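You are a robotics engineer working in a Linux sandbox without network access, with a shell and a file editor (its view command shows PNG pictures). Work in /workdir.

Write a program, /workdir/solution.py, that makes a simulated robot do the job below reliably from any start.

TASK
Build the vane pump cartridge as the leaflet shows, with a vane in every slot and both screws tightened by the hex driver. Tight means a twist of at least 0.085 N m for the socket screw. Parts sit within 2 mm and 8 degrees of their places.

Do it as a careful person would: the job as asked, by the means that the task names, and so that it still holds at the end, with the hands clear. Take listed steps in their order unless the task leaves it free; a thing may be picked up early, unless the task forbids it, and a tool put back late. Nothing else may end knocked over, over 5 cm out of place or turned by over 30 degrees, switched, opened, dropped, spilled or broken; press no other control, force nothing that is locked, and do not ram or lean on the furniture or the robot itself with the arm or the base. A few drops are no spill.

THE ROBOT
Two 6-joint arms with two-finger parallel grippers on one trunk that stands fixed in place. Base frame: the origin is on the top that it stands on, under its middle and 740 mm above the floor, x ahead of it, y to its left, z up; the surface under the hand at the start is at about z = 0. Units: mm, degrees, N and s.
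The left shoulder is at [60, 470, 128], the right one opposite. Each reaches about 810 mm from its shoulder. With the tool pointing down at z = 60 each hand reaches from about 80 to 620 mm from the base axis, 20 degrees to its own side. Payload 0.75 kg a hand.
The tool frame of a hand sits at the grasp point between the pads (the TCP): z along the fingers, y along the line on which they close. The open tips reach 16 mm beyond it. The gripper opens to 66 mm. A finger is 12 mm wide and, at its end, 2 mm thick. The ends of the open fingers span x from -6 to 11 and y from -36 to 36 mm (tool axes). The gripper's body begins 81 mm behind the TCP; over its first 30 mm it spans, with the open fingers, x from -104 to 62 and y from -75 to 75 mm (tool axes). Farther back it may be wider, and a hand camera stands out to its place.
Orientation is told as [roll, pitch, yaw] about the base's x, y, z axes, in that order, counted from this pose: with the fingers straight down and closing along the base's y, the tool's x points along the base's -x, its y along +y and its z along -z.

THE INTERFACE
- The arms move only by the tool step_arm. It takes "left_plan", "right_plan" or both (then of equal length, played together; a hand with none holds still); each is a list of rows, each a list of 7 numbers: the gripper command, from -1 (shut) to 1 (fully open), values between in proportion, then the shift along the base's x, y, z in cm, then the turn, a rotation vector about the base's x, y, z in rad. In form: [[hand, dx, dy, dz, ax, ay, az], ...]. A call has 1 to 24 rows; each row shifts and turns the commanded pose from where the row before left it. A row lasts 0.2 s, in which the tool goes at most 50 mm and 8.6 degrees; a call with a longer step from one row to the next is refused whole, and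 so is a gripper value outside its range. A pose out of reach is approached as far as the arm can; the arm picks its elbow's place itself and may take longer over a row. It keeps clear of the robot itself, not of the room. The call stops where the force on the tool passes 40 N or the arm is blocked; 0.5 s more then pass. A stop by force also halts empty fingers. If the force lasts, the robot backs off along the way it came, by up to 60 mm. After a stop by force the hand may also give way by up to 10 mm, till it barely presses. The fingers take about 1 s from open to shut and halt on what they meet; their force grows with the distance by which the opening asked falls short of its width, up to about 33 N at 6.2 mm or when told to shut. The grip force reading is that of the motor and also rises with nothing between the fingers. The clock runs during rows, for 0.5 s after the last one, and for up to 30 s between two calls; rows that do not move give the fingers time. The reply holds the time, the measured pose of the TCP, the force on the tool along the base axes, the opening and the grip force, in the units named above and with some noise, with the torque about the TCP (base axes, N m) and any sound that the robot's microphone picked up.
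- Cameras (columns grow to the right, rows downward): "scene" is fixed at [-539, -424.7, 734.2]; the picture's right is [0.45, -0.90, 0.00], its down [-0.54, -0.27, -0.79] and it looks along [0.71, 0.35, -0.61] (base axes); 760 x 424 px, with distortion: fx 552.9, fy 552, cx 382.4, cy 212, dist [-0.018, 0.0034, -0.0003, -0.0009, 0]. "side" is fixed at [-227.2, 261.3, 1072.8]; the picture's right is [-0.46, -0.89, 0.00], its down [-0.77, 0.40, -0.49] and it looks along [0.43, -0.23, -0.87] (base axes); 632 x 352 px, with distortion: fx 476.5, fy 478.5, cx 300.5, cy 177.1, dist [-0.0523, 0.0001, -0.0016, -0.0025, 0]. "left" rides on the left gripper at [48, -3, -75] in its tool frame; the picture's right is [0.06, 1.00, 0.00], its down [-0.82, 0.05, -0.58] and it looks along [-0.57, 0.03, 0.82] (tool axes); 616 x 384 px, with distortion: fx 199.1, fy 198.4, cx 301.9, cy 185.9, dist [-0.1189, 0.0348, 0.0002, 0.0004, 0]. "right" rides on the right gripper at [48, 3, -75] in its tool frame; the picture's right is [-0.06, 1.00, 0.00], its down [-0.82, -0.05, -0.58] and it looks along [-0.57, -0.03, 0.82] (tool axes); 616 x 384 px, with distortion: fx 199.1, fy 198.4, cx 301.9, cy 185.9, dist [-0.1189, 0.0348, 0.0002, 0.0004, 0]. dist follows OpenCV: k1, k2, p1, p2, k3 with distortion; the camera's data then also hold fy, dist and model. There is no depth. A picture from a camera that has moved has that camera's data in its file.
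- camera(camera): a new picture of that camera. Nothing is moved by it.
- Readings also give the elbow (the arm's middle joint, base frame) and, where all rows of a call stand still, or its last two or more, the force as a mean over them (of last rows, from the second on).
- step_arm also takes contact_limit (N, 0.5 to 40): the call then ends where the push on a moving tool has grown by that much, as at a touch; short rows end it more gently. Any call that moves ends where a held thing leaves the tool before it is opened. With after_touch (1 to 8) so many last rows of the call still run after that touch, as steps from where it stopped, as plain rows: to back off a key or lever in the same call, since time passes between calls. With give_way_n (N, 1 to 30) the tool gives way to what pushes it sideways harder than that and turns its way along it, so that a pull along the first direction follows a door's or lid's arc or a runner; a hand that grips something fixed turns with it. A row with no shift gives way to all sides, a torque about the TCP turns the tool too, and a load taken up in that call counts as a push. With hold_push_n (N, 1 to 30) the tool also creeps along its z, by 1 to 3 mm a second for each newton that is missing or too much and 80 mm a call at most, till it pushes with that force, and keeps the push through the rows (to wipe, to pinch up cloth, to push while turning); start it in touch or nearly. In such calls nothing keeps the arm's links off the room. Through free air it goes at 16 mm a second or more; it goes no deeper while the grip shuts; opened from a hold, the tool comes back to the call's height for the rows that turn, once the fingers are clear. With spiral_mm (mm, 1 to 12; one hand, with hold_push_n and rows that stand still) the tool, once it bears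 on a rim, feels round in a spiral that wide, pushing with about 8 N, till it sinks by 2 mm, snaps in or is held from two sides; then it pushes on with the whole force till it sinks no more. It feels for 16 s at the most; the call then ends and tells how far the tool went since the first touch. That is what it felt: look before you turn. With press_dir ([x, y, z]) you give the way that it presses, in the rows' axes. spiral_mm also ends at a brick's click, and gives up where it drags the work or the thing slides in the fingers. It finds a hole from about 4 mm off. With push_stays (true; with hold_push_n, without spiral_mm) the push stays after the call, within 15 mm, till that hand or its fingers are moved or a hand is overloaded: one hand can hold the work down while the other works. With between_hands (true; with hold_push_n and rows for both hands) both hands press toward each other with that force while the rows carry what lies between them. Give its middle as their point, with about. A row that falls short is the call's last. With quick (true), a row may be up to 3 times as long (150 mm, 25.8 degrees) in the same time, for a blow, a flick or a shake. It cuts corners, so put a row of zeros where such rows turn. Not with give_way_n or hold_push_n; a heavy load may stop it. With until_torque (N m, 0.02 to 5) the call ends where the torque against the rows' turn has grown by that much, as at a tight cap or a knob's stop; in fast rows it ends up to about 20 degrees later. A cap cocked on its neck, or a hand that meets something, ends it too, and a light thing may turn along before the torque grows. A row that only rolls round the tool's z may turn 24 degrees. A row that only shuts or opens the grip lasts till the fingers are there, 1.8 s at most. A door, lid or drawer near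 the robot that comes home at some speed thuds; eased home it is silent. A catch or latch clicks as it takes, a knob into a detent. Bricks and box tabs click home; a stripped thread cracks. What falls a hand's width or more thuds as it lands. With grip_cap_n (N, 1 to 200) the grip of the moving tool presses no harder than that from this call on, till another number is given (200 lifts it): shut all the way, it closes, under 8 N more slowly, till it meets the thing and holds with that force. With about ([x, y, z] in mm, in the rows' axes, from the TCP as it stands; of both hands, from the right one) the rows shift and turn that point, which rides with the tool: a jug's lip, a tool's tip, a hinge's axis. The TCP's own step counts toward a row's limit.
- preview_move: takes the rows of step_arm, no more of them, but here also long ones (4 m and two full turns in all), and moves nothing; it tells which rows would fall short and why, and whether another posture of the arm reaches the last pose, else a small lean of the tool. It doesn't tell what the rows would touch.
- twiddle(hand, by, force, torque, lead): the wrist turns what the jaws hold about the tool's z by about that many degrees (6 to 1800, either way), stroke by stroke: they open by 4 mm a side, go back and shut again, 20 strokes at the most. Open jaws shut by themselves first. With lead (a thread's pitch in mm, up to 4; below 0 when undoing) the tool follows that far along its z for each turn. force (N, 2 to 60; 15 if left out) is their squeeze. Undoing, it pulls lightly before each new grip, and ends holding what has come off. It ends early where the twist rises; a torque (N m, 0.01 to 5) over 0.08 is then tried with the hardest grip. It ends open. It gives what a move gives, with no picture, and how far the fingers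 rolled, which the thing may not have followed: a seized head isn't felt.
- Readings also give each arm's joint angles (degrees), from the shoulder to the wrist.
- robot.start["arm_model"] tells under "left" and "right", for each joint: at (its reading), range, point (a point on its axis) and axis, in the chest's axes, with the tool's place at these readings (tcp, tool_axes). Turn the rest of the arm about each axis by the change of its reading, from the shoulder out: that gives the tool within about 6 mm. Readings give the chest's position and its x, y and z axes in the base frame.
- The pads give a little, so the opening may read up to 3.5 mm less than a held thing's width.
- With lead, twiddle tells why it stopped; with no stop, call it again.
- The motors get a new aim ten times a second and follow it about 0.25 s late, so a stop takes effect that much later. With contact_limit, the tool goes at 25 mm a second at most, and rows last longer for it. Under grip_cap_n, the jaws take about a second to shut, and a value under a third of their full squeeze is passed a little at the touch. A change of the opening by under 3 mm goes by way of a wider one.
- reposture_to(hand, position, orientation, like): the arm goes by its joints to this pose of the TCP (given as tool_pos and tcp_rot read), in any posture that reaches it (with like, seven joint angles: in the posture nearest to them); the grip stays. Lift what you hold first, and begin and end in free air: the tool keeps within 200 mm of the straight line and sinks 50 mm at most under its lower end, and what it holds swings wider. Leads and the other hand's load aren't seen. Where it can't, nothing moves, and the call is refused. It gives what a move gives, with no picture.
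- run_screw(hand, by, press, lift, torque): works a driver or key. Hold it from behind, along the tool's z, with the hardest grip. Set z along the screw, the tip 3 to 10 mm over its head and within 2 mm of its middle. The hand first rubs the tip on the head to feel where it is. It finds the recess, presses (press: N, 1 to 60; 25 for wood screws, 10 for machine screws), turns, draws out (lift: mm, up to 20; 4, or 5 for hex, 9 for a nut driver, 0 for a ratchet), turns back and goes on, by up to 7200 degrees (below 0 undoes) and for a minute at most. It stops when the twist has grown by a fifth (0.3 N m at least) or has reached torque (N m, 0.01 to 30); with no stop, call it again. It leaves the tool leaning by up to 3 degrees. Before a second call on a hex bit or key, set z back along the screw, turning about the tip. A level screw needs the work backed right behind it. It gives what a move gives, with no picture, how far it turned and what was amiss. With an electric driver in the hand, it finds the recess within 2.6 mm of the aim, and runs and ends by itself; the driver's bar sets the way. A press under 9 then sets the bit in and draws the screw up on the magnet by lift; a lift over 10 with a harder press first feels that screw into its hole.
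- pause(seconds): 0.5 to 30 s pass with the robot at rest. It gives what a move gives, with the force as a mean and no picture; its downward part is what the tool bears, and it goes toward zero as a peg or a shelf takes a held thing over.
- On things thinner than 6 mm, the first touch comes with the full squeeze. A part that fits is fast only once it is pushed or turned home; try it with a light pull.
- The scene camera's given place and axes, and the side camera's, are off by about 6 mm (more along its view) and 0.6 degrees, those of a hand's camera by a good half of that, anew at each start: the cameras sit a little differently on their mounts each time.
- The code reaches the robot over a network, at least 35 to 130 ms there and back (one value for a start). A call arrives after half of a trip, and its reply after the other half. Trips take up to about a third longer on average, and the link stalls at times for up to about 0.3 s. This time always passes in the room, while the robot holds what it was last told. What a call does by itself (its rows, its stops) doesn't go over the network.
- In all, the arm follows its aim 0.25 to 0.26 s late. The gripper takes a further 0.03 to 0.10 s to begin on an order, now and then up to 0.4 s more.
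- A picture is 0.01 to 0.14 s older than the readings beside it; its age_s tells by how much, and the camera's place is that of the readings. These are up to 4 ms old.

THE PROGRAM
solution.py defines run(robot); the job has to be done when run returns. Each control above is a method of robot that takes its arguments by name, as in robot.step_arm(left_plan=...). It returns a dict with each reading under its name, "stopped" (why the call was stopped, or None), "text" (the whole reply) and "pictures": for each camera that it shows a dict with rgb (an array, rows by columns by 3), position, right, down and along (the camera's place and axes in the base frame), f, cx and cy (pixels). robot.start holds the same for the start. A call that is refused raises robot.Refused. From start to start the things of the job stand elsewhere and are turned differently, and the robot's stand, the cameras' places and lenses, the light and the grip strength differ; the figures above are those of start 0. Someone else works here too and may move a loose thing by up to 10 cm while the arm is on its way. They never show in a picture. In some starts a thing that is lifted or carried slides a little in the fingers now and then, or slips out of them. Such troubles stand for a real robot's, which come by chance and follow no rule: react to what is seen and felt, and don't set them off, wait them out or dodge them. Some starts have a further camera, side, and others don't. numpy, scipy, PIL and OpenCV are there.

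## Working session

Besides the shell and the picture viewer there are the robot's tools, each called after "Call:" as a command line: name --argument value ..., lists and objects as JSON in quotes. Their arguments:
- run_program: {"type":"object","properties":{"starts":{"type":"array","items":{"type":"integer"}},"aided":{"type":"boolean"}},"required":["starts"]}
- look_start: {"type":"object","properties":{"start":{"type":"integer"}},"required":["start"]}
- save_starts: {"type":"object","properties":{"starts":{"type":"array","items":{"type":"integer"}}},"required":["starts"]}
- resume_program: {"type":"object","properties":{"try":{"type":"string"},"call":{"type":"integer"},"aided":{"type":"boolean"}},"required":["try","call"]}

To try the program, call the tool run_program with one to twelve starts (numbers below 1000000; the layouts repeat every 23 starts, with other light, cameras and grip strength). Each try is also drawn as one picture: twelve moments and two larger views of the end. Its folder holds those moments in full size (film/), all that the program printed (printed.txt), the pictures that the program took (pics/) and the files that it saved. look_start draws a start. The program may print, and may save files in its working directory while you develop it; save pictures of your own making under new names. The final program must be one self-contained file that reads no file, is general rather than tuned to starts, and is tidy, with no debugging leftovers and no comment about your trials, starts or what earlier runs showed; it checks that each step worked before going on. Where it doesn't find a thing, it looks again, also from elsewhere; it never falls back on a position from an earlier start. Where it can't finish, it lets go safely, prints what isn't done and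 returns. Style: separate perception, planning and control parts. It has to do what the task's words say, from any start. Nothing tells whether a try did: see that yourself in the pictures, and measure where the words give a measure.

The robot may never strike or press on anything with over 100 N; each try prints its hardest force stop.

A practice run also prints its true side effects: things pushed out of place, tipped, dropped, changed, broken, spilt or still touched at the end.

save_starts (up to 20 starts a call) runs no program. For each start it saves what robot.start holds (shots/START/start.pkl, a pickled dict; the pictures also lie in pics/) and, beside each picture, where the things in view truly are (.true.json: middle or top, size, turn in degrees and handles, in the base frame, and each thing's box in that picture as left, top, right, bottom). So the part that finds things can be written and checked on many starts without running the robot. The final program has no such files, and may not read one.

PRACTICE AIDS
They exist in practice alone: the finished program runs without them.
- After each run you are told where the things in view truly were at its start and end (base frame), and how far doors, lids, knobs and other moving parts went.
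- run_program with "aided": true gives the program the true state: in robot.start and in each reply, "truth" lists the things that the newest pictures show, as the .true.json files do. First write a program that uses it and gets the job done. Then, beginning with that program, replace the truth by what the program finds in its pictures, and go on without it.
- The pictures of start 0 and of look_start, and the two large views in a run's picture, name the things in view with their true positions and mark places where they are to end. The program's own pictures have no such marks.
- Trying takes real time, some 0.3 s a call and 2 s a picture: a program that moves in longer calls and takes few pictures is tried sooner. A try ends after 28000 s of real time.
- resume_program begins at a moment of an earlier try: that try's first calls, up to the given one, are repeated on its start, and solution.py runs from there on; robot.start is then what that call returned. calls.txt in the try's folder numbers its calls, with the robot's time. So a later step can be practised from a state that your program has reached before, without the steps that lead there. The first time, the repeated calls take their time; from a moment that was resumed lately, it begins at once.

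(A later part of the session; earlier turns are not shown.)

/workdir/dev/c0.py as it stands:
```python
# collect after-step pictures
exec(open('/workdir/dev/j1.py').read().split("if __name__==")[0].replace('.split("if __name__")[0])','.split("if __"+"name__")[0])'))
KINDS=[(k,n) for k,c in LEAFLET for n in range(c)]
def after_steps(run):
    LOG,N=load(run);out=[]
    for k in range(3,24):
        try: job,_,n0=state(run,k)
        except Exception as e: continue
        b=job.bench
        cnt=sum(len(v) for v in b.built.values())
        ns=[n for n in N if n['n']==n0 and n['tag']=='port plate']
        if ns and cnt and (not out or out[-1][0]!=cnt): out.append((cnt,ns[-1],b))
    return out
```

```bash
cd /workdir && cat dev/m5.py; python3 dev/m5.py 035s27 455 595 "port plate,top plate,socket screw" | cut -c1-230
```

```text
exec(open('/workdir/dev/c0.py').read());VERB=0
LOG,N=load(sys.argv[1]);lo,hi=int(sys.argv[2]),int(sys.argv[3]);names=sys.argv[4].split(',')
for n,name,k,q in LOG:
    if lo<=n<=hi:
        side='left' if 'left_plan' in k or k.get('camera')=='left' else 'right'
        print(n,name,side,len(k.get(side+'_plan',[])),q.get('t'),q.get(side+'_tool_pos'),q.get(side+'_grip_width'),(q.get('stopped') or '')[:70],[(t['name'][:5],t['centre'],t.get('yaw'),t.get('tilt')) for t in q.get('truth',[]) if t['name'] in names])
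455 step_arm left 4 720.0 [-2.9, 238.6, 42.6] 35.5  [('port ', [117.0, 31.0, 16.0], 53.0, 0), ('top p', [-5.0, 237.0, 28.0], -86.0, 1)]
456 step_arm left 15 723.6 [102.1, 47.3, 96.3] 35.5  [('port ', [117.0, 31.0, 16.0], 53.0, 0), ('top p', [103.0, 46.0, 82.0], -126.0, 1)]
457 step_arm left 9 726.0 [140.1, -26.4, 104.6] 35.5  [('port ', [117.0, 31.0, 16.0], 53.0, 0), ('top p', [140.0, -28.0, 90.0], -126.0, 1)]
458 camera left 0 None None None  [('port ', [117.0, 31.0, 16.0], 53.0, 0), ('top p', [140.0, -28.0, 90.0], -126.0, 1)]
459 step_arm left 5 727.8 [155.5, -33.0, 92.1] 35.5  [('port ', [117.0, 31.0, 16.0], 53.0, 0), ('top p', [156.0, -35.0, 78.0], -127.0, 1)]
460 camera left 0 None None None  [('port ', [117.0, 31.0, 16.0], 53.0, 0), ('top p', [156.0, -35.0, 78.0], -127.0, 1)]
461 step_arm left 6 729.9 [167.8, -13.0, 94.9] 35.5  [('port ', [117.0, 31.0, 16.0], 53.0, 0), ('top p', [168.0, -15.0, 80.0], -127.0, 0)]
462 camera left 0 None None None  [('port ', [117.0, 31.0, 16.0], 53.0, 0), ('top p', [168.0, -15.0, 80.0], -127.0, 0)]
463 step_arm left 7 732.1 [115.1, 35.1, 88.9] 35.5  [('port ', [117.0, 31.0, 16.0], 53.0, 0), ('top p', [116.0, 33.0, 75.0], -127.0, 1)]
464 step_arm left 5 733.7 [115.9, 33.8, 74.3] 35.5  [('port ', [117.0, 31.0, 16.0], 53.0, 0), ('top p', [116.0, 32.0, 60.0], -126.0, 1)]
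465 step_arm left 3 734.9 [116.3, 33.8, 66.0] 35.5  [('port ', [117.0, 31.0, 16.0], 53.0, 0), ('top p', [117.0, 32.0, 52.0], -126.0, 1)]
466 step_arm left 2 735.8 [116.5, 34.1, 60.5] 35.5  [('port ', [117.0, 31.0, 16.0], 53.0, 0), ('top p', [117.0, 32.0, 46.0], -126.0, 1)]
467 camera left 0 None None None  [('port ', [117.0, 31.0, 16.0], 53.0, 0), ('top p', [117.0, 32.0, 46.0], -126.0, 1)]
468 step_arm left 1 737.0 [116.7, 33.5, 60.1] 45.5  [('port ', [117.0, 31.0, 16.0], 53.0, 0), ('top p', [117.0, 32.0, 46.0], -126.0, 0)]
469 step_arm left 5 738.6 [116.4, 32.4, 105.6] 45.5  [('port ', [117.0, 31.0, 16.0], 53.0, 0), ('top p', [117.0, 32.0, 46.0], -126.0, 0)]
470 step_arm left 1 739.7 [116.8, 32.3, 106.5] 65.5  [('port ', [117.0, 31.0, 16.0], 53.0, 0), ('top p', [117.0, 32.0, 46.0], -126.0, 0)]
471 step_arm left 5 741.3 [111.5, 25.5, 87.1] 65.5  [('port ', [117.0, 31.0, 16.0], 53.0, 0), ('top p', [117.0, 32.0, 46.0], -126.0, 0)]
472 camera left 0 None None None  [('port ', [117.0, 31.0, 16.0], 53.0, 0), ('top p', [117.0, 32.0, 46.0], -126.0, 0)]
473 step_arm left 24 747.1 [248.2, 437.2, 217.1] 65.5  [('port ', [117.0, 31.0, 16.0], 53.0, 0), ('top p', [117.0, 32.0, 46.0], -126.0, 0)]
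474 step_arm left 1 747.9 [248.6, 437.9, 217.3] 65.5  [('port ', [117.0, 31.0, 16.0], 53.0, 0), ('top p', [117.0, 32.0, 46.0], -126.0, 0)]
475 step_arm right 20 752.5 [203.0, -151.5, 78.3] 50.0  [('port ', [117.0, 31.0, 16.0], 53.0, 0), ('top p', [117.0, 32.0, 46.0], -126.0, 0)]
476 step_arm right 5 754.1 [200.7, -154.2, 70.8] 50.0  [('port ', [117.0, 31.0, 16.0], 53.0, 0), ('top p', [117.0, 32.0, 46.0], -126.0, 0)]
477 camera right 0 None None None  [('port ', [117.0, 31.0, 16.0], 53.0, 0), ('top p', [117.0, 32.0, 46.0], -126.0, 0)]
478 step_arm right 5 755.9 [199.5, -156.8, 64.0] 22.0  [('port ', [117.0, 31.0, 16.0], 53.0, 0), ('top p', [117.0, 32.0, 46.0], -126.0, 0)]
479 step_arm right 5 757.5 [200.0, -155.7, 65.2] 22.0  [('port ', [117.0, 31.0, 16.0], 53.0, 0), ('top p', [117.0, 32.0, 46.0], -126.0, 0)]
480 step_arm right 5 759.1 [199.4, -155.5, 50.7] 22.0  [('port ', [117.0, 31.0, 16.0], 53.0, 0), ('top p', [117.0, 32.0, 46.0], -126.0, 0)]
481 step_arm right 1 760.0 [199.4, -155.6, 50.2] 8.5  [('port ', [117.0, 31.0, 16.0], 53.0, 0), ('top p', [117.0, 32.0, 46.0], -126.0, 0)]
482 step_arm right 6 761.8 [200.3, -155.2, 85.7] 8.5  [('port ', [117.0, 31.0, 16.0], 53.0, 0), ('top p', [117.0, 32.0, 46.0], -126.0, 0)]
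483 step_arm right 18 766.0 [108.1, 34.8, 105.9] 8.5  [('port ', [117.0, 31.0, 16.0], 53.0, 0), ('top p', [117.0, 32.0, 46.0], -126.0, 0)]
484 step_arm right 5 767.6 [101.8, 31.7, 102.2] 8.5  [('port ', [117.0, 31.0, 16.0], 53.0, 0), ('top p', [117.0, 32.0, 46.0], -126.0, 0)]
485 camera right 0 None None None  [('port ', [117.0, 31.0, 16.0], 53.0, 0), ('top p', [117.0, 32.0, 46.0], -126.0, 0)]
486 step_arm right 5 769.6 [88.2, 37.0, 96.2] 8.5  [('port ', [117.0, 31.0, 16.0], 53.0, 0), ('top p', [117.0, 32.0, 46.0], -126.0, 0)]
487 camera right 0 None None None  [('port ', [117.0, 31.0, 16.0], 53.0, 0), ('top p', [117.0, 32.0, 46.0], -126.0, 0)]
488 step_arm right 5 771.4 [86.6, 38.4, 92.3] 8.5  [('port ', [117.0, 31.0, 16.0], 53.0, 0), ('top p', [117.0, 32.0, 46.0], -126.0, 0)]
489 step_arm right 5 773.0 [86.2, 38.3, 93.0] 8.5  [('port ', [117.0, 31.0, 16.0], 53.0, 0), ('top p', [117.0, 32.0, 46.0], -126.0, 0)]
490 step_arm right 5 774.5 [86.5, 38.2, 92.8] 8.5  [('port ', [117.0, 31.0, 16.0], 53.0, 0), ('top p', [117.0, 32.0, 46.0], -126.0, 0)]
491 step_arm right 5 776.1 [87.1, 37.8, 92.3] 8.5  [('port ', [117.0, 31.0, 16.0], 53.0, 0), ('top p', [117.0, 32.0, 46.0], -126.0, 0)]
492 step_arm right 3 777.3 [86.9, 39.6, 88.7] 8.5  [('port ', [117.0, 31.0, 16.0], 53.0, 0), ('top p', [117.0, 32.0, 46.0], -126.0, 0)]
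493 step_arm right 2 778.2 [85.8, 40.3, 88.0] 8.5  [('port ', [117.0, 31.0, 16.0], 53.0, 0), ('top p', [117.0, 32.0, 46.0], -126.0, 0)]
494 camera right 0 None None None  [('port ', [117.0, 31.0, 16.0], 53.0, 0), ('top p', [117.0, 32.0, 46.0], -126.0, 0)]
495 step_arm right 4 779.6 [88.3, 38.0, 115.4] 8.5  [('port ', [117.0, 31.0, 16.0], 53.0, 0), ('top p', [117.0, 32.0, 46.0], -126.0, 0)]
496 step_arm right 5 781.2 [88.7, 38.2, 96.8] 8.5  [('port ', [117.0, 31.0, 16.0], 53.0, 0), ('top p', [117.0, 32.0, 46.0], -126.0, 0)]
497 camera right 0 None None None  [('port ', [117.0, 31.0, 16.0], 53.0, 0), ('top p', [117.0, 32.0, 46.0], -126.0, 0)]
498 step_arm right 5 783.1 [87.2, 39.0, 92.7] 8.5  [('port ', [117.0, 31.0, 16.0], 53.0, 0), ('top p', [117.0, 32.0, 46.0], -126.0, 0)]
499 step_arm right 5 784.6 [86.0, 39.2, 93.9] 8.5  [('port ', [117.0, 31.0, 16.0], 53.0, 0), ('top p', [117.0, 32.0, 46.0], -126.0, 0)]
500 step_arm right 5 786.2 [86.6, 38.5, 90.7] 8.5  [('port ', [117.0, 31.0, 16.0], 53.0, 0), ('top p', [117.0, 32.0, 46.0], -126.0, 0)]
501 step_arm right 5 787.9 [86.4, 36.7, 92.0] 8.5  [('port ', [117.0, 31.0, 16.0], 53.0, 0), ('top p', [117.0, 32.0, 46.0], -126.0, 0)]
502 step_arm right 5 789.5 [86.2, 41.9, 95.5] 8.5  [('port ', [117.0, 31.0, 16.0], 53.0, 0), ('top p', [117.0, 32.0, 46.0], -126.0, 0)]
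503 step_arm right 5 791.0 [86.3, 38.2, 92.2] 8.5  [('port ', [117.0, 31.0, 16.0], 53.0, 0), ('top p', [117.0, 32.0, 46.0], -126.0, 0)]
504 step_arm right 5 792.6 [86.4, 39.3, 92.8] 8.5  [('port ', [117.0, 31.0, 16.0], 53.0, 0), ('top p', [117.0, 32.0, 46.0], -126.0, 0)]
505 step_arm right 5 794.2 [87.0, 37.9, 91.9] 8.5  [('port ', [117.0, 31.0, 16.0], 53.0, 0), ('top p', [117.0, 32.0, 46.0], -126.0, 0)]
506 step_arm right 5 795.8 [87.1, 38.4, 92.0] 8.5  [('port ', [117.0, 31.0, 16.0], 53.0, 0), ('top p', [117.0, 32.0, 46.0], -126.0, 0)]
507 step_arm right 3 797.1 [87.0, 39.1, 88.6] 8.5  [('port ', [117.0, 31.0, 16.0], 53.0, 0), ('top p', [117.0, 32.0, 46.0], -126.0, 0)]
508 step_arm right 2 798.0 [87.1, 39.8, 88.2] 8.5  [('port ', [117.0, 31.0, 16.0], 53.0, 0), ('top p', [117.0, 32.0, 46.0], -126.0, 0)]
509 camera right 0 None None None  [('port ', [117.0, 31.0, 16.0], 53.0, 0), ('top p', [117.0, 32.0, 46.0], -126.0, 0)]
510 step_arm right 4 799.5 [87.3, 39.3, 116.5] 8.5  [('port ', [117.0, 31.0, 16.0], 53.0, 0), ('top p', [117.0, 32.0, 46.0], -126.0, 0)]
511 step_arm right 5 801.1 [87.5, 38.9, 96.7] 8.5  [('port ', [117.0, 31.0, 16.0], 53.0, 0), ('top p', [117.0, 32.0, 46.0], -126.0, 0)]
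512 camera right 0 None None None  [('port ', [117.0, 31.0, 16.0], 53.0, 0), ('top p', [117.0, 32.0, 46.0], -126.0, 0)]
513 step_arm right 5 803.0 [87.5, 37.9, 92.9] 8.5  [('port ', [117.0, 31.0, 16.0], 53.0, 0), ('top p', [117.0, 32.0, 46.0], -126.0, 0)]
514 step_arm right 5 804.5 [87.3, 38.1, 91.6] 8.5  [('port ', [117.0, 31.0, 16.0], 53.0, 0), ('top p', [117.0, 32.0, 46.0], -126.0, 0)]
515 step_arm right 3 805.7 [86.4, 39.0, 88.0] 8.5  [('port ', [117.0, 31.0, 16.0], 53.0, 0), ('top p', [117.0, 32.0, 46.0], -126.0, 0)]
516 step_arm right 2 806.7 [85.7, 39.6, 87.6] 8.5  [('port ', [117.0, 31.0, 16.0], 53.0, 0), ('top p', [117.0, 32.0, 46.0], -126.0, 0)]
517 camera right 0 None None None  [('port ', [117.0, 31.0, 16.0], 53.0, 0), ('top p', [117.0, 32.0, 46.0], -126.0, 0)]
518 step_arm right 4 808.2 [86.7, 38.2, 114.7] 8.5  [('port ', [117.0, 31.0, 16.0], 53.0, 0), ('top p', [117.0, 32.0, 46.0], -126.0, 0)]
519 step_arm right 5 809.8 [87.0, 38.3, 96.6] 8.5  [('port ', [117.0, 31.0, 16.0], 53.0, 0), ('top p', [117.0, 32.0, 46.0], -126.0, 0)]
520 camera right 0 None None None  [('port ', [117.0, 31.0, 16.0], 53.0, 0), ('top p', [117.0, 32.0, 46.0], -126.0, 0)]
521 step_arm right 5 811.6 [87.0, 40.0, 92.6] 8.5  [('port ', [117.0, 31.0, 16.0], 53.0, 0), ('top p', [117.0, 32.0, 46.0], -126.0, 0)]
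522 step_arm right 3 812.8 [86.8, 41.3, 87.4] 8.5  [('port ', [117.0, 31.0, 16.0], 53.0, 0), ('top p', [117.0, 32.0, 46.0], -126.0, 0)]
523 step_arm right 2 813.7 [84.6, 42.0, 86.7] 8.5  [('port ', [117.0, 31.0, 16.0], 53.0, 0), ('top p', [117.0, 32.0, 46.0], -126.0, 0)]
524 camera right 0 None None None  [('port ', [117.0, 31.0, 16.0], 53.0, 0), ('top p', [117.0, 32.0, 46.0], -126.0, 0)]
525 step_arm right 4 815.2 [87.1, 41.0, 114.6] 8.5  [('port ', [117.0, 31.0, 16.0], 53.0, 0), ('top p', [117.0, 32.0, 46.0], -126.0, 0)]
526 step_arm right 5 816.8 [87.9, 38.3, 97.0] 8.5  [('port ', [117.0, 31.0, 16.0], 53.0, 0), ('top p', [117.0, 32.0, 46.0], -126.0, 0)]
527 camera right 0 None None None  [('port ', [117.0, 31.0, 16.0], 53.0, 0), ('top p', [117.0, 32.0, 46.0], -126.0, 0)]
528 step_arm right 5 818.8 [86.6, 39.6, 93.0] 8.5  [('port ', [117.0, 31.0, 16.0], 53.0, 0), ('top p', [117.0, 32.0, 46.0], -126.0, 0)]
529 step_arm right 5 820.3 [86.3, 39.4, 92.3] 8.5  [('port ', [117.0, 31.0, 16.0], 53.0, 0), ('top p', [117.0, 32.0, 46.0], -126.0, 0)]
530 step_arm right 5 821.9 [86.4, 38.3, 92.4] 8.5  [('port ', [117.0, 31.0, 16.0], 53.0, 0), ('top p', [117.0, 32.0, 46.0], -126.0, 0)]
531 step_arm right 5 823.5 [85.0, 36.5, 90.2] 8.5  [('port ', [117.0, 31.0, 16.0], 53.0, 0), ('top p', [117.0, 32.0, 46.0], -126.0, 0)]
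532 step_arm right 5 825.0 [84.7, 40.1, 96.2] 8.5  [('port ', [117.0, 31.0, 16.0], 53.0, 0), ('top p', [117.0, 32.0, 46.0], -126.0, 0)]
533 step_arm right 5 826.6 [84.8, 39.3, 93.1] 8.5  [('port ', [117.0, 31.0, 16.0], 53.0, 0), ('top p', [117.0, 32.0, 46.0], -126.0, 0)]
534 step_arm right 5 828.2 [85.3, 39.8, 93.3] 8.5  [('port ', [117.0, 31.0, 16.0], 53.0, 0), ('top p', [117.0, 32.0, 46.0], -126.0, 0)]
535 step_arm right 5 829.8 [85.8, 39.8, 93.0] 8.5  [('port ', [117.0, 31.0, 16.0], 53.0, 0), ('top p', [117.0, 32.0, 46.0], -126.0, 0)]
536 step_arm right 5 831.3 [86.4, 37.9, 92.7] 8.5  [('port ', [117.0, 31.0, 16.0], 53.0, 0), ('top p', [117.0, 32.0, 46.0], -126.0, 0)]
537 step_arm right 5 832.9 [86.7, 38.3, 92.2] 8.5  [('port ', [117.0, 31.0, 16.0], 53.0, 0), ('top p', [117.0, 32.0, 46.0], -126.0, 0)]
538 step_arm right 3 834.1 [86.5, 38.6, 86.8] 8.5  [('port ', [117.0, 31.0, 16.0], 53.0, 0), ('top p', [117.0, 32.0, 46.0], -126.0, 0)]
539 step_arm right 2 835.1 [86.0, 39.0, 86.5] 8.5  [('port ', [117.0, 31.0, 16.0], 53.0, 0), ('top p', [117.0, 32.0, 46.0], -126.0, 0)]
540 camera right 0 None None None  [('port ', [117.0, 31.0, 16.0], 53.0, 0), ('top p', [117.0, 32.0, 46.0], -126.0, 0)]
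541 step_arm right 4 836.5 [86.7, 39.2, 114.8] 8.5  [('port ', [117.0, 31.0, 16.0], 53.0, 0), ('top p', [117.0, 32.0, 46.0], -126.0, 0)]
542 step_arm right 5 838.1 [86.8, 38.6, 96.5] 8.5  [('port ', [117.0, 31.0, 16.0], 53.0, 0), ('top p', [117.0, 32.0, 46.0], -126.0, 0)]
543 camera right 0 None None None  [('port ', [117.0, 31.0, 16.0], 53.0, 0), ('top p', [117.0, 32.0, 46.0], -126.0, 0)]
544 step_arm right 5 839.9 [86.9, 39.2, 93.4] 8.5  [('port ', [117.0, 31.0, 16.0], 53.0, 0), ('top p', [117.0, 32.0, 46.0], -126.0, 0)]
545 step_arm right 5 841.5 [87.5, 39.1, 92.3] 8.5  [('port ', [117.0, 31.0, 16.0], 53.0, 0), ('top p', [117.0, 32.0, 46.0], -126.0, 0)]
546 step_arm right 3 842.7 [87.7, 38.5, 86.0] 8.5  [('port ', [117.0, 31.0, 16.0], 53.0, 0), ('top p', [117.0, 32.0, 46.0], -126.0, 0)]
547 step_arm right 3 843.9 [83.2, 40.2, 83.7] 8.5  [('port ', [117.0, 31.0, 16.0], 53.0, 0), ('top p', [117.0, 32.0, 46.0], -126.0, 0)]
548 step_arm right 1 844.6 [82.6, 40.8, 83.0] 8.5  [('port ', [117.0, 31.0, 16.0], 53.0, 0), ('top p', [117.0, 32.0, 46.0], -126.0, 0)]
549 camera right 0 None None None  [('port ', [117.0, 31.0, 16.0], 53.0, 0), ('top p', [117.0, 32.0, 46.0], -126.0, 0)]
550 step_arm right 4 846.0 [87.8, 39.8, 114.9] 8.5  [('port ', [117.0, 31.0, 16.0], 53.0, 0), ('top p', [117.0, 32.0, 46.0], -126.0, 0)]
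551 step_arm right 5 847.6 [88.9, 38.9, 96.8] 8.5  [('port ', [117.0, 31.0, 16.0], 53.0, 0), ('top p', [117.0, 32.0, 46.0], -126.0, 0)]
552 camera right 0 None None None  [('port ', [117.0, 31.0, 16.0], 53.0, 0), ('top p', [117.0, 32.0, 46.0], -126.0, 0)]
553 step_arm right 5 849.5 [86.4, 40.7, 93.9] 8.5  [('port ', [117.0, 31.0, 16.0], 53.0, 0), ('top p', [117.0, 32.0, 46.0], -126.0, 0)]
554 step_arm right 3 850.7 [86.5, 40.7, 86.4] 8.5  [('port ', [117.0, 31.0, 16.0], 53.0, 0), ('top p', [117.0, 32.0, 46.0], -126.0, 0)]
555 step_arm right 3 851.9 [82.9, 41.6, 81.7] 8.5  [('port ', [117.0, 31.0, 16.0], 53.0, 0), ('top p', [117.0, 32.0, 46.0], -126.0, 0)]
556 step_arm right 2 852.8 [78.8, 42.0, 78.1] 8.5  [('port ', [117.0, 31.0, 16.0], 53.0, 0), ('top p', [117.0, 32.0, 46.0], -126.0, 0)]
557 step_arm right 2 853.8 [75.6, 41.9, 73.4] 8.5  [('port ', [117.0, 31.0, 16.0], 53.0, 0), ('top p', [117.0, 31.0, 46.0], -126.0, 0)]
558 step_arm right 2 854.8 [73.3, 42.2, 69.6] 8.5  [('port ', [117.0, 31.0, 16.0], 53.0, 0), ('top p', [118.0, 31.0, 46.0], -126.0, 0)]
559 step_arm right 2 855.8 [72.5, 42.0, 64.1] 8.2  [('port ', [117.0, 31.0, 16.0], 53.0, 0), ('top p', [119.0, 31.0, 46.0], -127.0, 0)]
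560 step_arm right 2 856.8 [71.4, 41.7, 59.6] 8.5  [('port ', [117.0, 31.0, 16.0], 53.0, 0), ('top p', [119.0, 31.0, 46.0], -127.0, 0)]
561 step_arm right 1 857.8 [75.3, 41.4, 57.7] 18.5  [('port ', [117.0, 31.0, 16.0], 53.0, 0), ('top p', [119.0, 31.0, 46.0], -127.0, 0)]
562 step_arm right 5 859.3 [87.6, 40.3, 100.2] 18.5  [('port ', [117.0, 31.0, 16.0], 53.0, 0), ('top p', [119.0, 31.0, 46.0], -127.0, 0)]
563 step_arm right 1 860.7 [87.4, 40.7, 101.6] 65.5  [('port ', [117.0, 31.0, 16.0], 53.0, 0), ('top p', [119.0, 31.0, 46.0], -127.0, 0)]
564 step_arm right 6 862.5 [130.7, 31.9, 84.9] 65.5  [('port ', [117.0, 31.0, 16.0], 53.0, 0), ('top p', [119.0, 31.0, 46.0], -127.0, 0)]
565 camera right 0 None None None  [('port ', [117.0, 31.0, 16.0], 53.0, 0), ('top p', [119.0, 31.0, 46.0], -127.0, 0)]
566 step_arm right 8 865.0 [146.5, 59.8, 87.8] 65.5  [('port ', [117.0, 31.0, 16.0], 53.0, 0), ('top p', [119.0, 31.0, 46.0], -127.0, 0)]
567 camera right 0 None None None  [('port ', [117.0, 31.0, 16.0], 53.0, 0), ('top p', [119.0, 31.0, 46.0], -127.0, 0)]
568 step_arm right 9 867.7 [137.9, 0.8, 87.6] 65.5  [('port ', [117.0, 31.0, 16.0], 53.0, 0), ('top p', [119.0, 31.0, 46.0], -127.0, 0)]
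569 camera right 0 None None None  [('port ', [117.0, 31.0, 16.0], 53.0, 0), ('top p', [119.0, 31.0, 46.0], -127.0, 0)]
570 step_arm right 1 869.6 [137.9, 0.4, 87.2] 0.0  [('port ', [117.0, 31.0, 16.0], 53.0, 0), ('top p', [119.0, 31.0, 46.0], -127.0, 0)]
571 step_arm right 24 875.1 [137.8, 70.3, 137.8] 0.0  [('port ', [117.0, 31.0, 16.0], 53.0, 0), ('top p', [119.0, 31.0, 46.0], -127.0, 0)]
572 step_arm right 18 879.3 [87.9, 45.5, 106.2] 0.0  [('port ', [117.0, 31.0, 16.0], 53.0, 0), ('top p', [119.0, 31.0, 46.0], -127.0, 0)]
573 step_arm right 5 880.9 [82.3, 36.2, 99.5] 0.0  [('port ', [117.0, 31.0, 16.0], 53.0, 0), ('top p', [119.0, 31.0, 46.0], -127.0, 0)]
574 step_arm right 5 882.4 [82.4, 36.2, 99.0] 0.0  [('port ', [117.0, 31.0, 16.0], 53.0, 0), ('top p', [119.0, 31.0, 46.0], -127.0, 0)]
575 step_arm right 3 883.6 [82.6, 37.1, 93.1] 0.0  [('port ', [117.0, 31.0, 16.0], 53.0, 0), ('top p', [119.0, 31.0, 46.0], -127.0, 0)]
576 step_arm right 2 884.6 [82.6, 37.3, 87.2] 0.0  [('port ', [117.0, 31.0, 16.0], 53.0, 0), ('top p', [119.0, 31.0, 46.0], -127.0, 0)]
577 step_arm right 2 885.7 [82.6, 36.3, 81.7] 0.0  [('port ', [117.0, 31.0, 16.0], 53.0, 0), ('top p', [119.0, 31.0, 46.0], -127.0, 0)]
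578 step_arm right 2 886.7 [82.5, 36.6, 75.3] 0.0  [('port ', [117.0, 31.0, 16.0], 53.0, 0), ('top p', [119.0, 31.0, 46.0], -127.0, 0)]
579 step_arm right 3 887.9 [82.3, 37.4, 70.2] 0.0  [('port ', [117.0, 31.0, 16.0], 53.0, 0), ('top p', [119.0, 31.0, 46.0], -127.0, 0)]
580 step_arm right 2 888.9 [82.6, 36.5, 66.8] 0.0  [('port ', [117.0, 31.0, 16.0], 53.0, 0), ('top p', [119.0, 31.0, 46.0], -127.0, 0)]
581 step_arm right 5 890.5 [82.8, 37.9, 114.1] 0.0  [('port ', [117.0, 31.0, 16.0], 53.0, 0), ('top p', [119.0, 31.0, 46.0], -127.0, 0)]
582 step_arm right 1 892.0 [82.7, 38.1, 117.6] 66.0  [('port ', [117.0, 31.0, 16.0], 53.0, 0), ('top p', [119.0, 31.0, 46.0], -127.0, 0)]
583 step_arm right 6 893.8 [113.2, 24.0, 97.2] 66.0  [('port ', [117.0, 31.0, 16.0], 53.0, 0), ('top p', [119.0, 31.0, 46.0], -127.0, 0)]
584 camera right 0 None None None  [('port ', [117.0, 31.0, 16.0], 53.0, 0), ('top p', [119.0, 31.0, 46.0], -127.0, 0)]
585 step_arm right 5 895.7 [113.0, 22.4, 87.0] 66.0  [('port ', [117.0, 31.0, 16.0], 53.0, 0), ('top p', [119.0, 31.0, 46.0], -127.0, 0)]
586 camera right 0 None None None  [('port ', [117.0, 31.0, 16.0], 53.0, 0), ('top p', [119.0, 31.0, 46.0], -127.0, 0)]
587 step_arm right 6 897.7 [127.3, -2.1, 87.9] 66.0  [('port ', [117.0, 31.0, 16.0], 53.0, 0), ('top p', [119.0, 31.0, 46.0], -127.0, 0)]
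588 step_arm right 5 899.3 [131.6, -0.3, 88.5] 66.0  [('port ', [117.0, 31.0, 16.0], 53.0, 0), ('top p', [119.0, 31.0, 46.0], -127.0, 0)]
589 camera right 0 None None None  [('port ', [117.0, 31.0, 16.0], 53.0, 0), ('top p', [119.0, 31.0, 46.0], -127.0, 0)]
590 step_arm right 7 901.5 [81.5, 30.8, 87.7] 66.0  [('port ', [117.0, 31.0, 16.0], 53.0, 0), ('top p', [119.0, 31.0, 46.0], -127.0, 0)]
591 camera right 0 None None None  [('port ', [117.0, 31.0, 16.0], 53.0, 0), ('top p', [119.0, 31.0, 46.0], -127.0, 0)]
```

```bash
cd /workdir && cat dev/show.py | head -60; python3 dev/show.py 035s27 r=477,553 cols=3 max=9 sc=1.0
```

```text
exec(open('/workdir/dev/off.py').read())
import zlib,json
def say(*a): 
    if VERB: print(*a)
VERB=1
def note(*a): pass
def rundir(run): return glob.glob(f'/workdir/runs/{run.replace("s","_start") if "_" not in run else run}{"" if "s" in run else "*"}')[0].rstrip('/')+'/'
class LN(dict):
    def __missing__(n,k):
        d=dict(n['data']);d['rgb']=cv2.imread(n['file'])[...,::-1]
        p=Picture(d,n['camera'],Stance(**n['stance']));p.free=np.unpackbits(np.frombuffer(zlib.decompress(n['free']),np.uint8)).reshape(p.free.shape);return p
def load(run):
    D=rundir(run);LOG,NOTES=pickle.load(open(D+'log.pkl','rb'));R={e[0]:e for e in LOG};out=[]
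    F=sorted(glob.glob(D+'pics/*.png'),key=lambda f:int(f.split('/')[-1].split('_')[0]));C=[e[0] for e in LOG if e[1]=='camera'];F=dict(zip(C,F[-len(C):]))
    for n in NOTES:
        n=LN(n);n['file']=F[n['n']];n['data']=R[n['n']][3]['pictures'][n['stance']['side']];n['tool']=n['stance']['tool']
        n['items']=[(Shape(**s),q) for s,q in n['items']];n['truth']=R[n['n']][3].get('truth');out.append(n)
    return LOG,out
if __name__=='__main__':
    o=dict(a.split('=') for a in sys.argv[2:]);LOG,N=load(sys.argv[1])
    lo,hi=map(int,o.get('r','0,99999').split(','));N=[n for n in N if lo<=n['n']<=hi]
    if 'n' in o: N=[n for n in N if str(n['n']) in o['n'].split(',')]
    box=tuple(map(int,o.get('box','185,20,425,220').split(',')))
    grid([draw(n['pic'],n['items'] if 'raw' not in o else [],box,float(o.get('sc',1.5)),label=str(n['n'])+' '+n['tag']) for n in N[:int(o.get('max',16))]],int(o.get('cols',4)))
```

View /workdir/v/a.png

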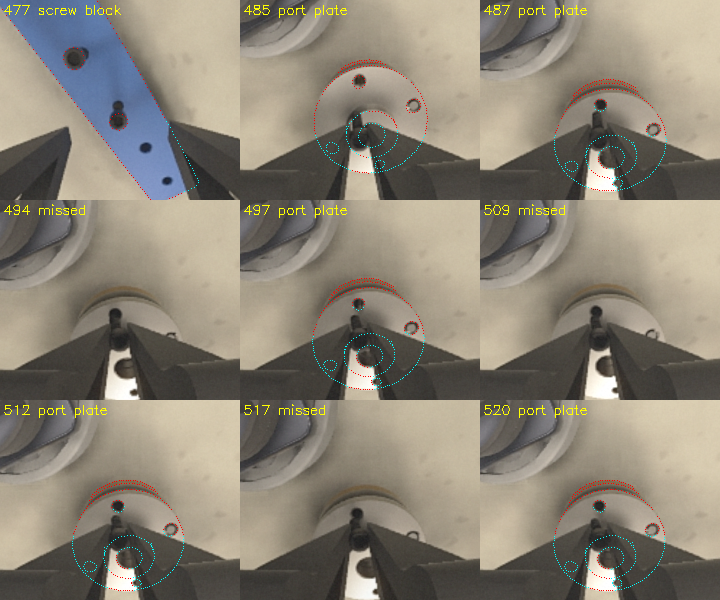

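```bash
cd /workdir && python3 dev/show.py 035s27 n=485,487,494,497,509,517,524,540,543,549,552,565 cols=4 max=12 sc=3.5 box=265,90,345,175 raw=1; cat src/e_z_handling.py
```

```text
# ============================================================================
# PLANNING: GRIPS, SEATS AND THE PLACE OF WORK
# ============================================================================

ALL_ROUND = range(0, 360, 30)
LEAN = 15.0  # a leaning hand reaches things that stand close to its shoulder


def grip_poses(tip_height, yaws, x=0.0, lean=0.0):
    """Poses of the tool, pointing down, with the middle of its fingertips at (x, 0, tip_height)."""
    return [upright(x, 0, tip_height, yaw) @ DOWN @ frame(turn=(0, lean, 0)) @ frame((-TIP_X, 0, -TIP_Z))
            for yaw in yaws]


def bore_radius(angle):
    return BORE_RADIUS + BORE_OVAL * np.cos(np.radians(2 * angle))


def wall_grips(angles, lean=0.0):
    return [upright(yaw=angle) @ grip for angle in angles
            for grip in grip_poses(5 + lean / 10, (90, 270), (DISC_RADIUS + bore_radius(angle)) / 2, lean)]


@dataclass
class Handling:
    """How a part is taken and fitted."""
    grips: list  # poses of the tool in the part's frame
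    spare_grips: list
    widths: tuple  # the range in which the opening reads with the part in the fingers
    opening: float  # of the fingers as they come down round the part and as they let go
    height: float
    drawn: float  # how deep it stands in its block
    mouth: float  # how high above its seat it first meets the cartridge
    plunge: float  # how far it is led on from there
    overdrive: float  # how far the command may run ahead of the tool on that way


HANDLING = {
    "port plate": Handling(grip_poses(17, ALL_ROUND), grip_poses(18, ALL_ROUND, lean=LEAN),
                           (12, 18), 34, SHAFT_TOP, drawn=0, mouth=0, plunge=0, overdrive=9),
    "pin": Handling(grip_poses(26, ALL_ROUND), [],
                    (5, 9), 22, PIN_LENGTH, drawn=14, mouth=10, plunge=10, overdrive=6),
    "rotor": Handling(grip_poses(8, SLOT_ANGLES + 18), grip_poses(8, SLOT_ANGLES + 18, lean=LEAN),
                      (42, 49), 60, RING_HEIGHT, drawn=0, mouth=18, plunge=18, overdrive=8),
    "cam ring": Handling(wall_grips((45, 225)), wall_grips((0, 90, 135, 180, 270, 315)) + wall_grips((45, 225), LEAN),
                         (12, 21), 30, RING_HEIGHT, drawn=0, mouth=30, plunge=13, overdrive=6),
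    "vane": Handling(grip_poses(12, (0, 180)), [],
                     (0.8, 4), 14, VANE_HEIGHT, drawn=6, mouth=20, plunge=10, overdrive=4),
    "top plate": Handling(grip_poses(13, ALL_ROUND), grip_poses(14, ALL_ROUND, lean=LEAN),
                          (32, 39), 52, HUB_TOP, drawn=0, mouth=10, plunge=10, overdrive=7),
    "screw": Handling(grip_poses(33, range(0, 360, 15)), [],
                      (7, 11), 22, SCREW_LENGTH, drawn=14, mouth=30, plunge=29, overdrive=5),
    "hex driver": Handling([grip @ frame((TIP_X, 0, 0)) for grip in grip_poses(84, range(15, 360, 30))], [],
                           (19, 26), 44, DRIVER_LENGTH, drawn=30, mouth=0, plunge=0, overdrive=4),
}
REACH_WITH_DRIVER, REACH_WITH_PART = 515.0, 535.0  # from a shoulder, along the bench
DRIVER_ASIDE = 22.0  # the bit shows against the bare bench this far out from a screw


def nearest_side(pose):
    return min(SHOULDERS, key=lambda side: norm(SHOULDERS[side] - pose[:3, 3]))


def seats(bench, kind, number):
    """The poses, all as good as each other, in which a part may end."""
    if kind == "pin":
        return [upright(*PIN_HOLES[number], SOCKET_FLOOR, yaw) for yaw in range(0, 360, 20)]
    if kind == "screw":
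        return [upright(*SCREW_HOLES[number], PORT_HEIGHT, yaw) for yaw in range(0, 360, 20)]
    if kind == "vane":
        slot = bench.spin + SLOT_ANGLES[number]
        radius = min(18.9, 6.2 + bore_radius(slot) / 2)
        return [upright(yaw=slot) @ upright(radius, 0, PORT_HEIGHT, yaw) for yaw in (0, 180)]
    if kind == "rotor":
        return [upright(z=PORT_HEIGHT, yaw=bench.spin + yaw) for yaw in SLOT_ANGLES]
    return [upright(z=PORT_HEIGHT if kind == "cam ring" else RING_TOP, yaw=yaw) for yaw in (0, 180)]


def view_cost(tool):
    """Favours a tool pose, in the work's frame, that has the camera over the work's middle."""
    return norm(carried(tool, (40, 0, 0))[:2]) / 25


def work_spot(bench):
    """Where the port plate is best built on: clear of the rest, and in easy reach of its arms.

    On a new spot it is turned to have both screws equally far from the arm that tightens them.
    """
    plate = bench.pose("port plate")
    spots = np.vstack([plate[:2, 3], list(itertools.product(range(125, 251, 5), range(-160, 161, 5)))])
    cost = 0.03 * norm(spots - plate[:2, 3], axis=1)
    cost[1:] += 8
    for name in set(THINGS) - {"port plate"}:
        pose = bench.pose(name)
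        cost += np.maximum(0, norm(spots - SHOULDERS[nearest_side(pose)][:2], axis=1) - REACH_WITH_PART)
        x, y, radius, _, top = np.transpose(Shape(drums=bulk(bench, name, False)).at(pose).drums)[:, :, None]
        gaps = np.hypot(spots[:, 0] - x, spots[:, 1] - y) - radius - DISC_RADIUS
        cost += 1000 * (gaps.min(0) < 8) + 3 * np.maximum(0, 22 - gaps.min(0))
        cost += 0.5 * (np.maximum(0, 90 - gaps) * (top > 100)).max(0)
    shoulder = SHOULDERS[nearest_side(bench.pose("screw block"))][:2]
    reach = norm(spots - shoulder, axis=1) + 15
    beside = polar(norm(SCREW_HOLES[0]) + DRIVER_ASIDE, yaw_of(plate) + bearing(SCREW_HOLES[0]))
    reach[0] = max(norm(spots[0] + sign * beside - shoulder) for sign in (-1, 1))
    best = (cost + np.maximum(0, reach - REACH_WITH_DRIVER)).argmin()
    return upright(*spots[best], 0, bearing(spots[best] - shoulder) + 90 - bearing(SCREW_HOLES[0])) if best else plate


def shifted(tool, back, aside):
    """The tool pose moved level: back, away from its camera, and aside, along its y."""
    return upright(*polar(back, bearing(tool[:, 1]) - 90) + polar(aside, bearing(tool[:, 1]))) @ tool


def inspection_views(bench, tool):
    """Tool poses, in the port plate's frame, that show the whole cartridge between the fingers."""
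    yaw = bearing((inv(bench.pose("port plate")) @ tool)[:, 1]) - 90
    above = grip_poses(RING_TOP + HUB_TOP + 18, [yaw])[0]
    return [shifted(above, back, aside) for back, aside in ((10, 0), (20, 30), (20, -30))]


def side_views(held):
    """Shifts (back, aside) of a hand that let its camera see past the disc that it holds."""
    if abs(held[1, 3]) < 10:
        return [(30, 70), (30, -70), (5, 70), (5, -70), (55, 45), (55, -45), (60, 0)]
    way = np.sign(held[1, 3])
    return [(30, 70 * way), (55, 45 * way), (5, 70 * way), (60, 0), (30, -70 * way)]


def press_points(kind):
    """Where a fingertip presses a part home."""
    radius = {"rotor": 17, "cam ring": 34, "top plate": 13}.get(kind, 0)
    return [upright(*polar(radius, angle), HANDLING[kind].height) for angle in ((0, 180, 90, 270) if radius else [0])]


def taking_cost(planner, side, kind, pose):
    """How awkward it is to take a part that stands at this pose."""
    handling = HANDLING[kind]
    return min(planner.cost(side, pose @ grip, hand_points(handling.opening)) for grip in handling.grips)


def tray_spot(bench, urge):
    """The nearest free place for the vane block at which all of its vanes are easy to take.

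    urge counts against its present place.
    """
    pose, planner = bench.pose("vane block"), Planner(bench, "vane block")
    side, (length, width, height) = nearest_side(pose), TRAY_SIZE
    outline = box_points((-length / 2, length / 2), (-width / 2, width / 2), (0, height), 12)
    least_room = min(8.0, planner.room(pose, outline))
    low, high = min(pose[0, 3], 60), max(pose[0, 3], 230)

    def cost(shift):
        spot = upright(*shift) @ pose
        room = min(planner.room(upright(*share * shift) @ pose, outline) for share in (0.3, 0.6, 1))
        if room < least_room or not low <= spot[0, 3] <= high:
            return np.inf
        worst = max(taking_cost(planner, side, "vane", spot @ socket) for socket in bench.stock["vane"])
        return worst + (6 + 0.4 * norm(shift) if shift.any() else urge)

    shifts = [np.zeros(2)] + [polar(way, angle) for way in range(20, 101, 10) for angle in range(0, 360, 20)]
    return upright(*min(shifts, key=cost)) @ pose


def survey_pose(side, x, y, height=300):
    """The tool with its camera at a point, looking down and toward the middle of the bench."""
    tool = upright(yaw=-90 * np.sign(SHOULDERS[side][1])) @ DOWN @ frame(turn=(0, 7, 0))
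    return in_reach(side, frame((x, y, height) - (tool @ CAMERA_MOUNTS[side])[:3, 3]) @ tool, 0.95)


def survey_poses(side, second_round=False):
    views = (((60, 300), (110, 90), (210, 130), (280, 300)) if second_round
             else ((220, 380), (130, 270), (130, 160), (150, 50)))
    return [survey_pose(side, x, y * np.sign(SHOULDERS[side][1])) for x, y in views]


def search_poses(side, pose, fallen):
    """Views of the place where a thing was: close ones if it fell there, wide ones if it is gone."""
    outward = polar(1, bearing(SHOULDERS[side] - pose[:3, 3]))
    if fallen:
        return [survey_pose(side, *pose[:2, 3] + way * outward, height)
                for way, height in ((30, 200), (70, 220), (30, 260), (60, 300))]
    return sorted(survey_poses(side) + survey_poses(side, True),
                  key=lambda view: norm((view - pose)[:2, 3] - 90 * outward))


def rest_pose(side):
    return upright(250, 0.93 * SHOULDERS[side][1], 220) @ DOWN
```

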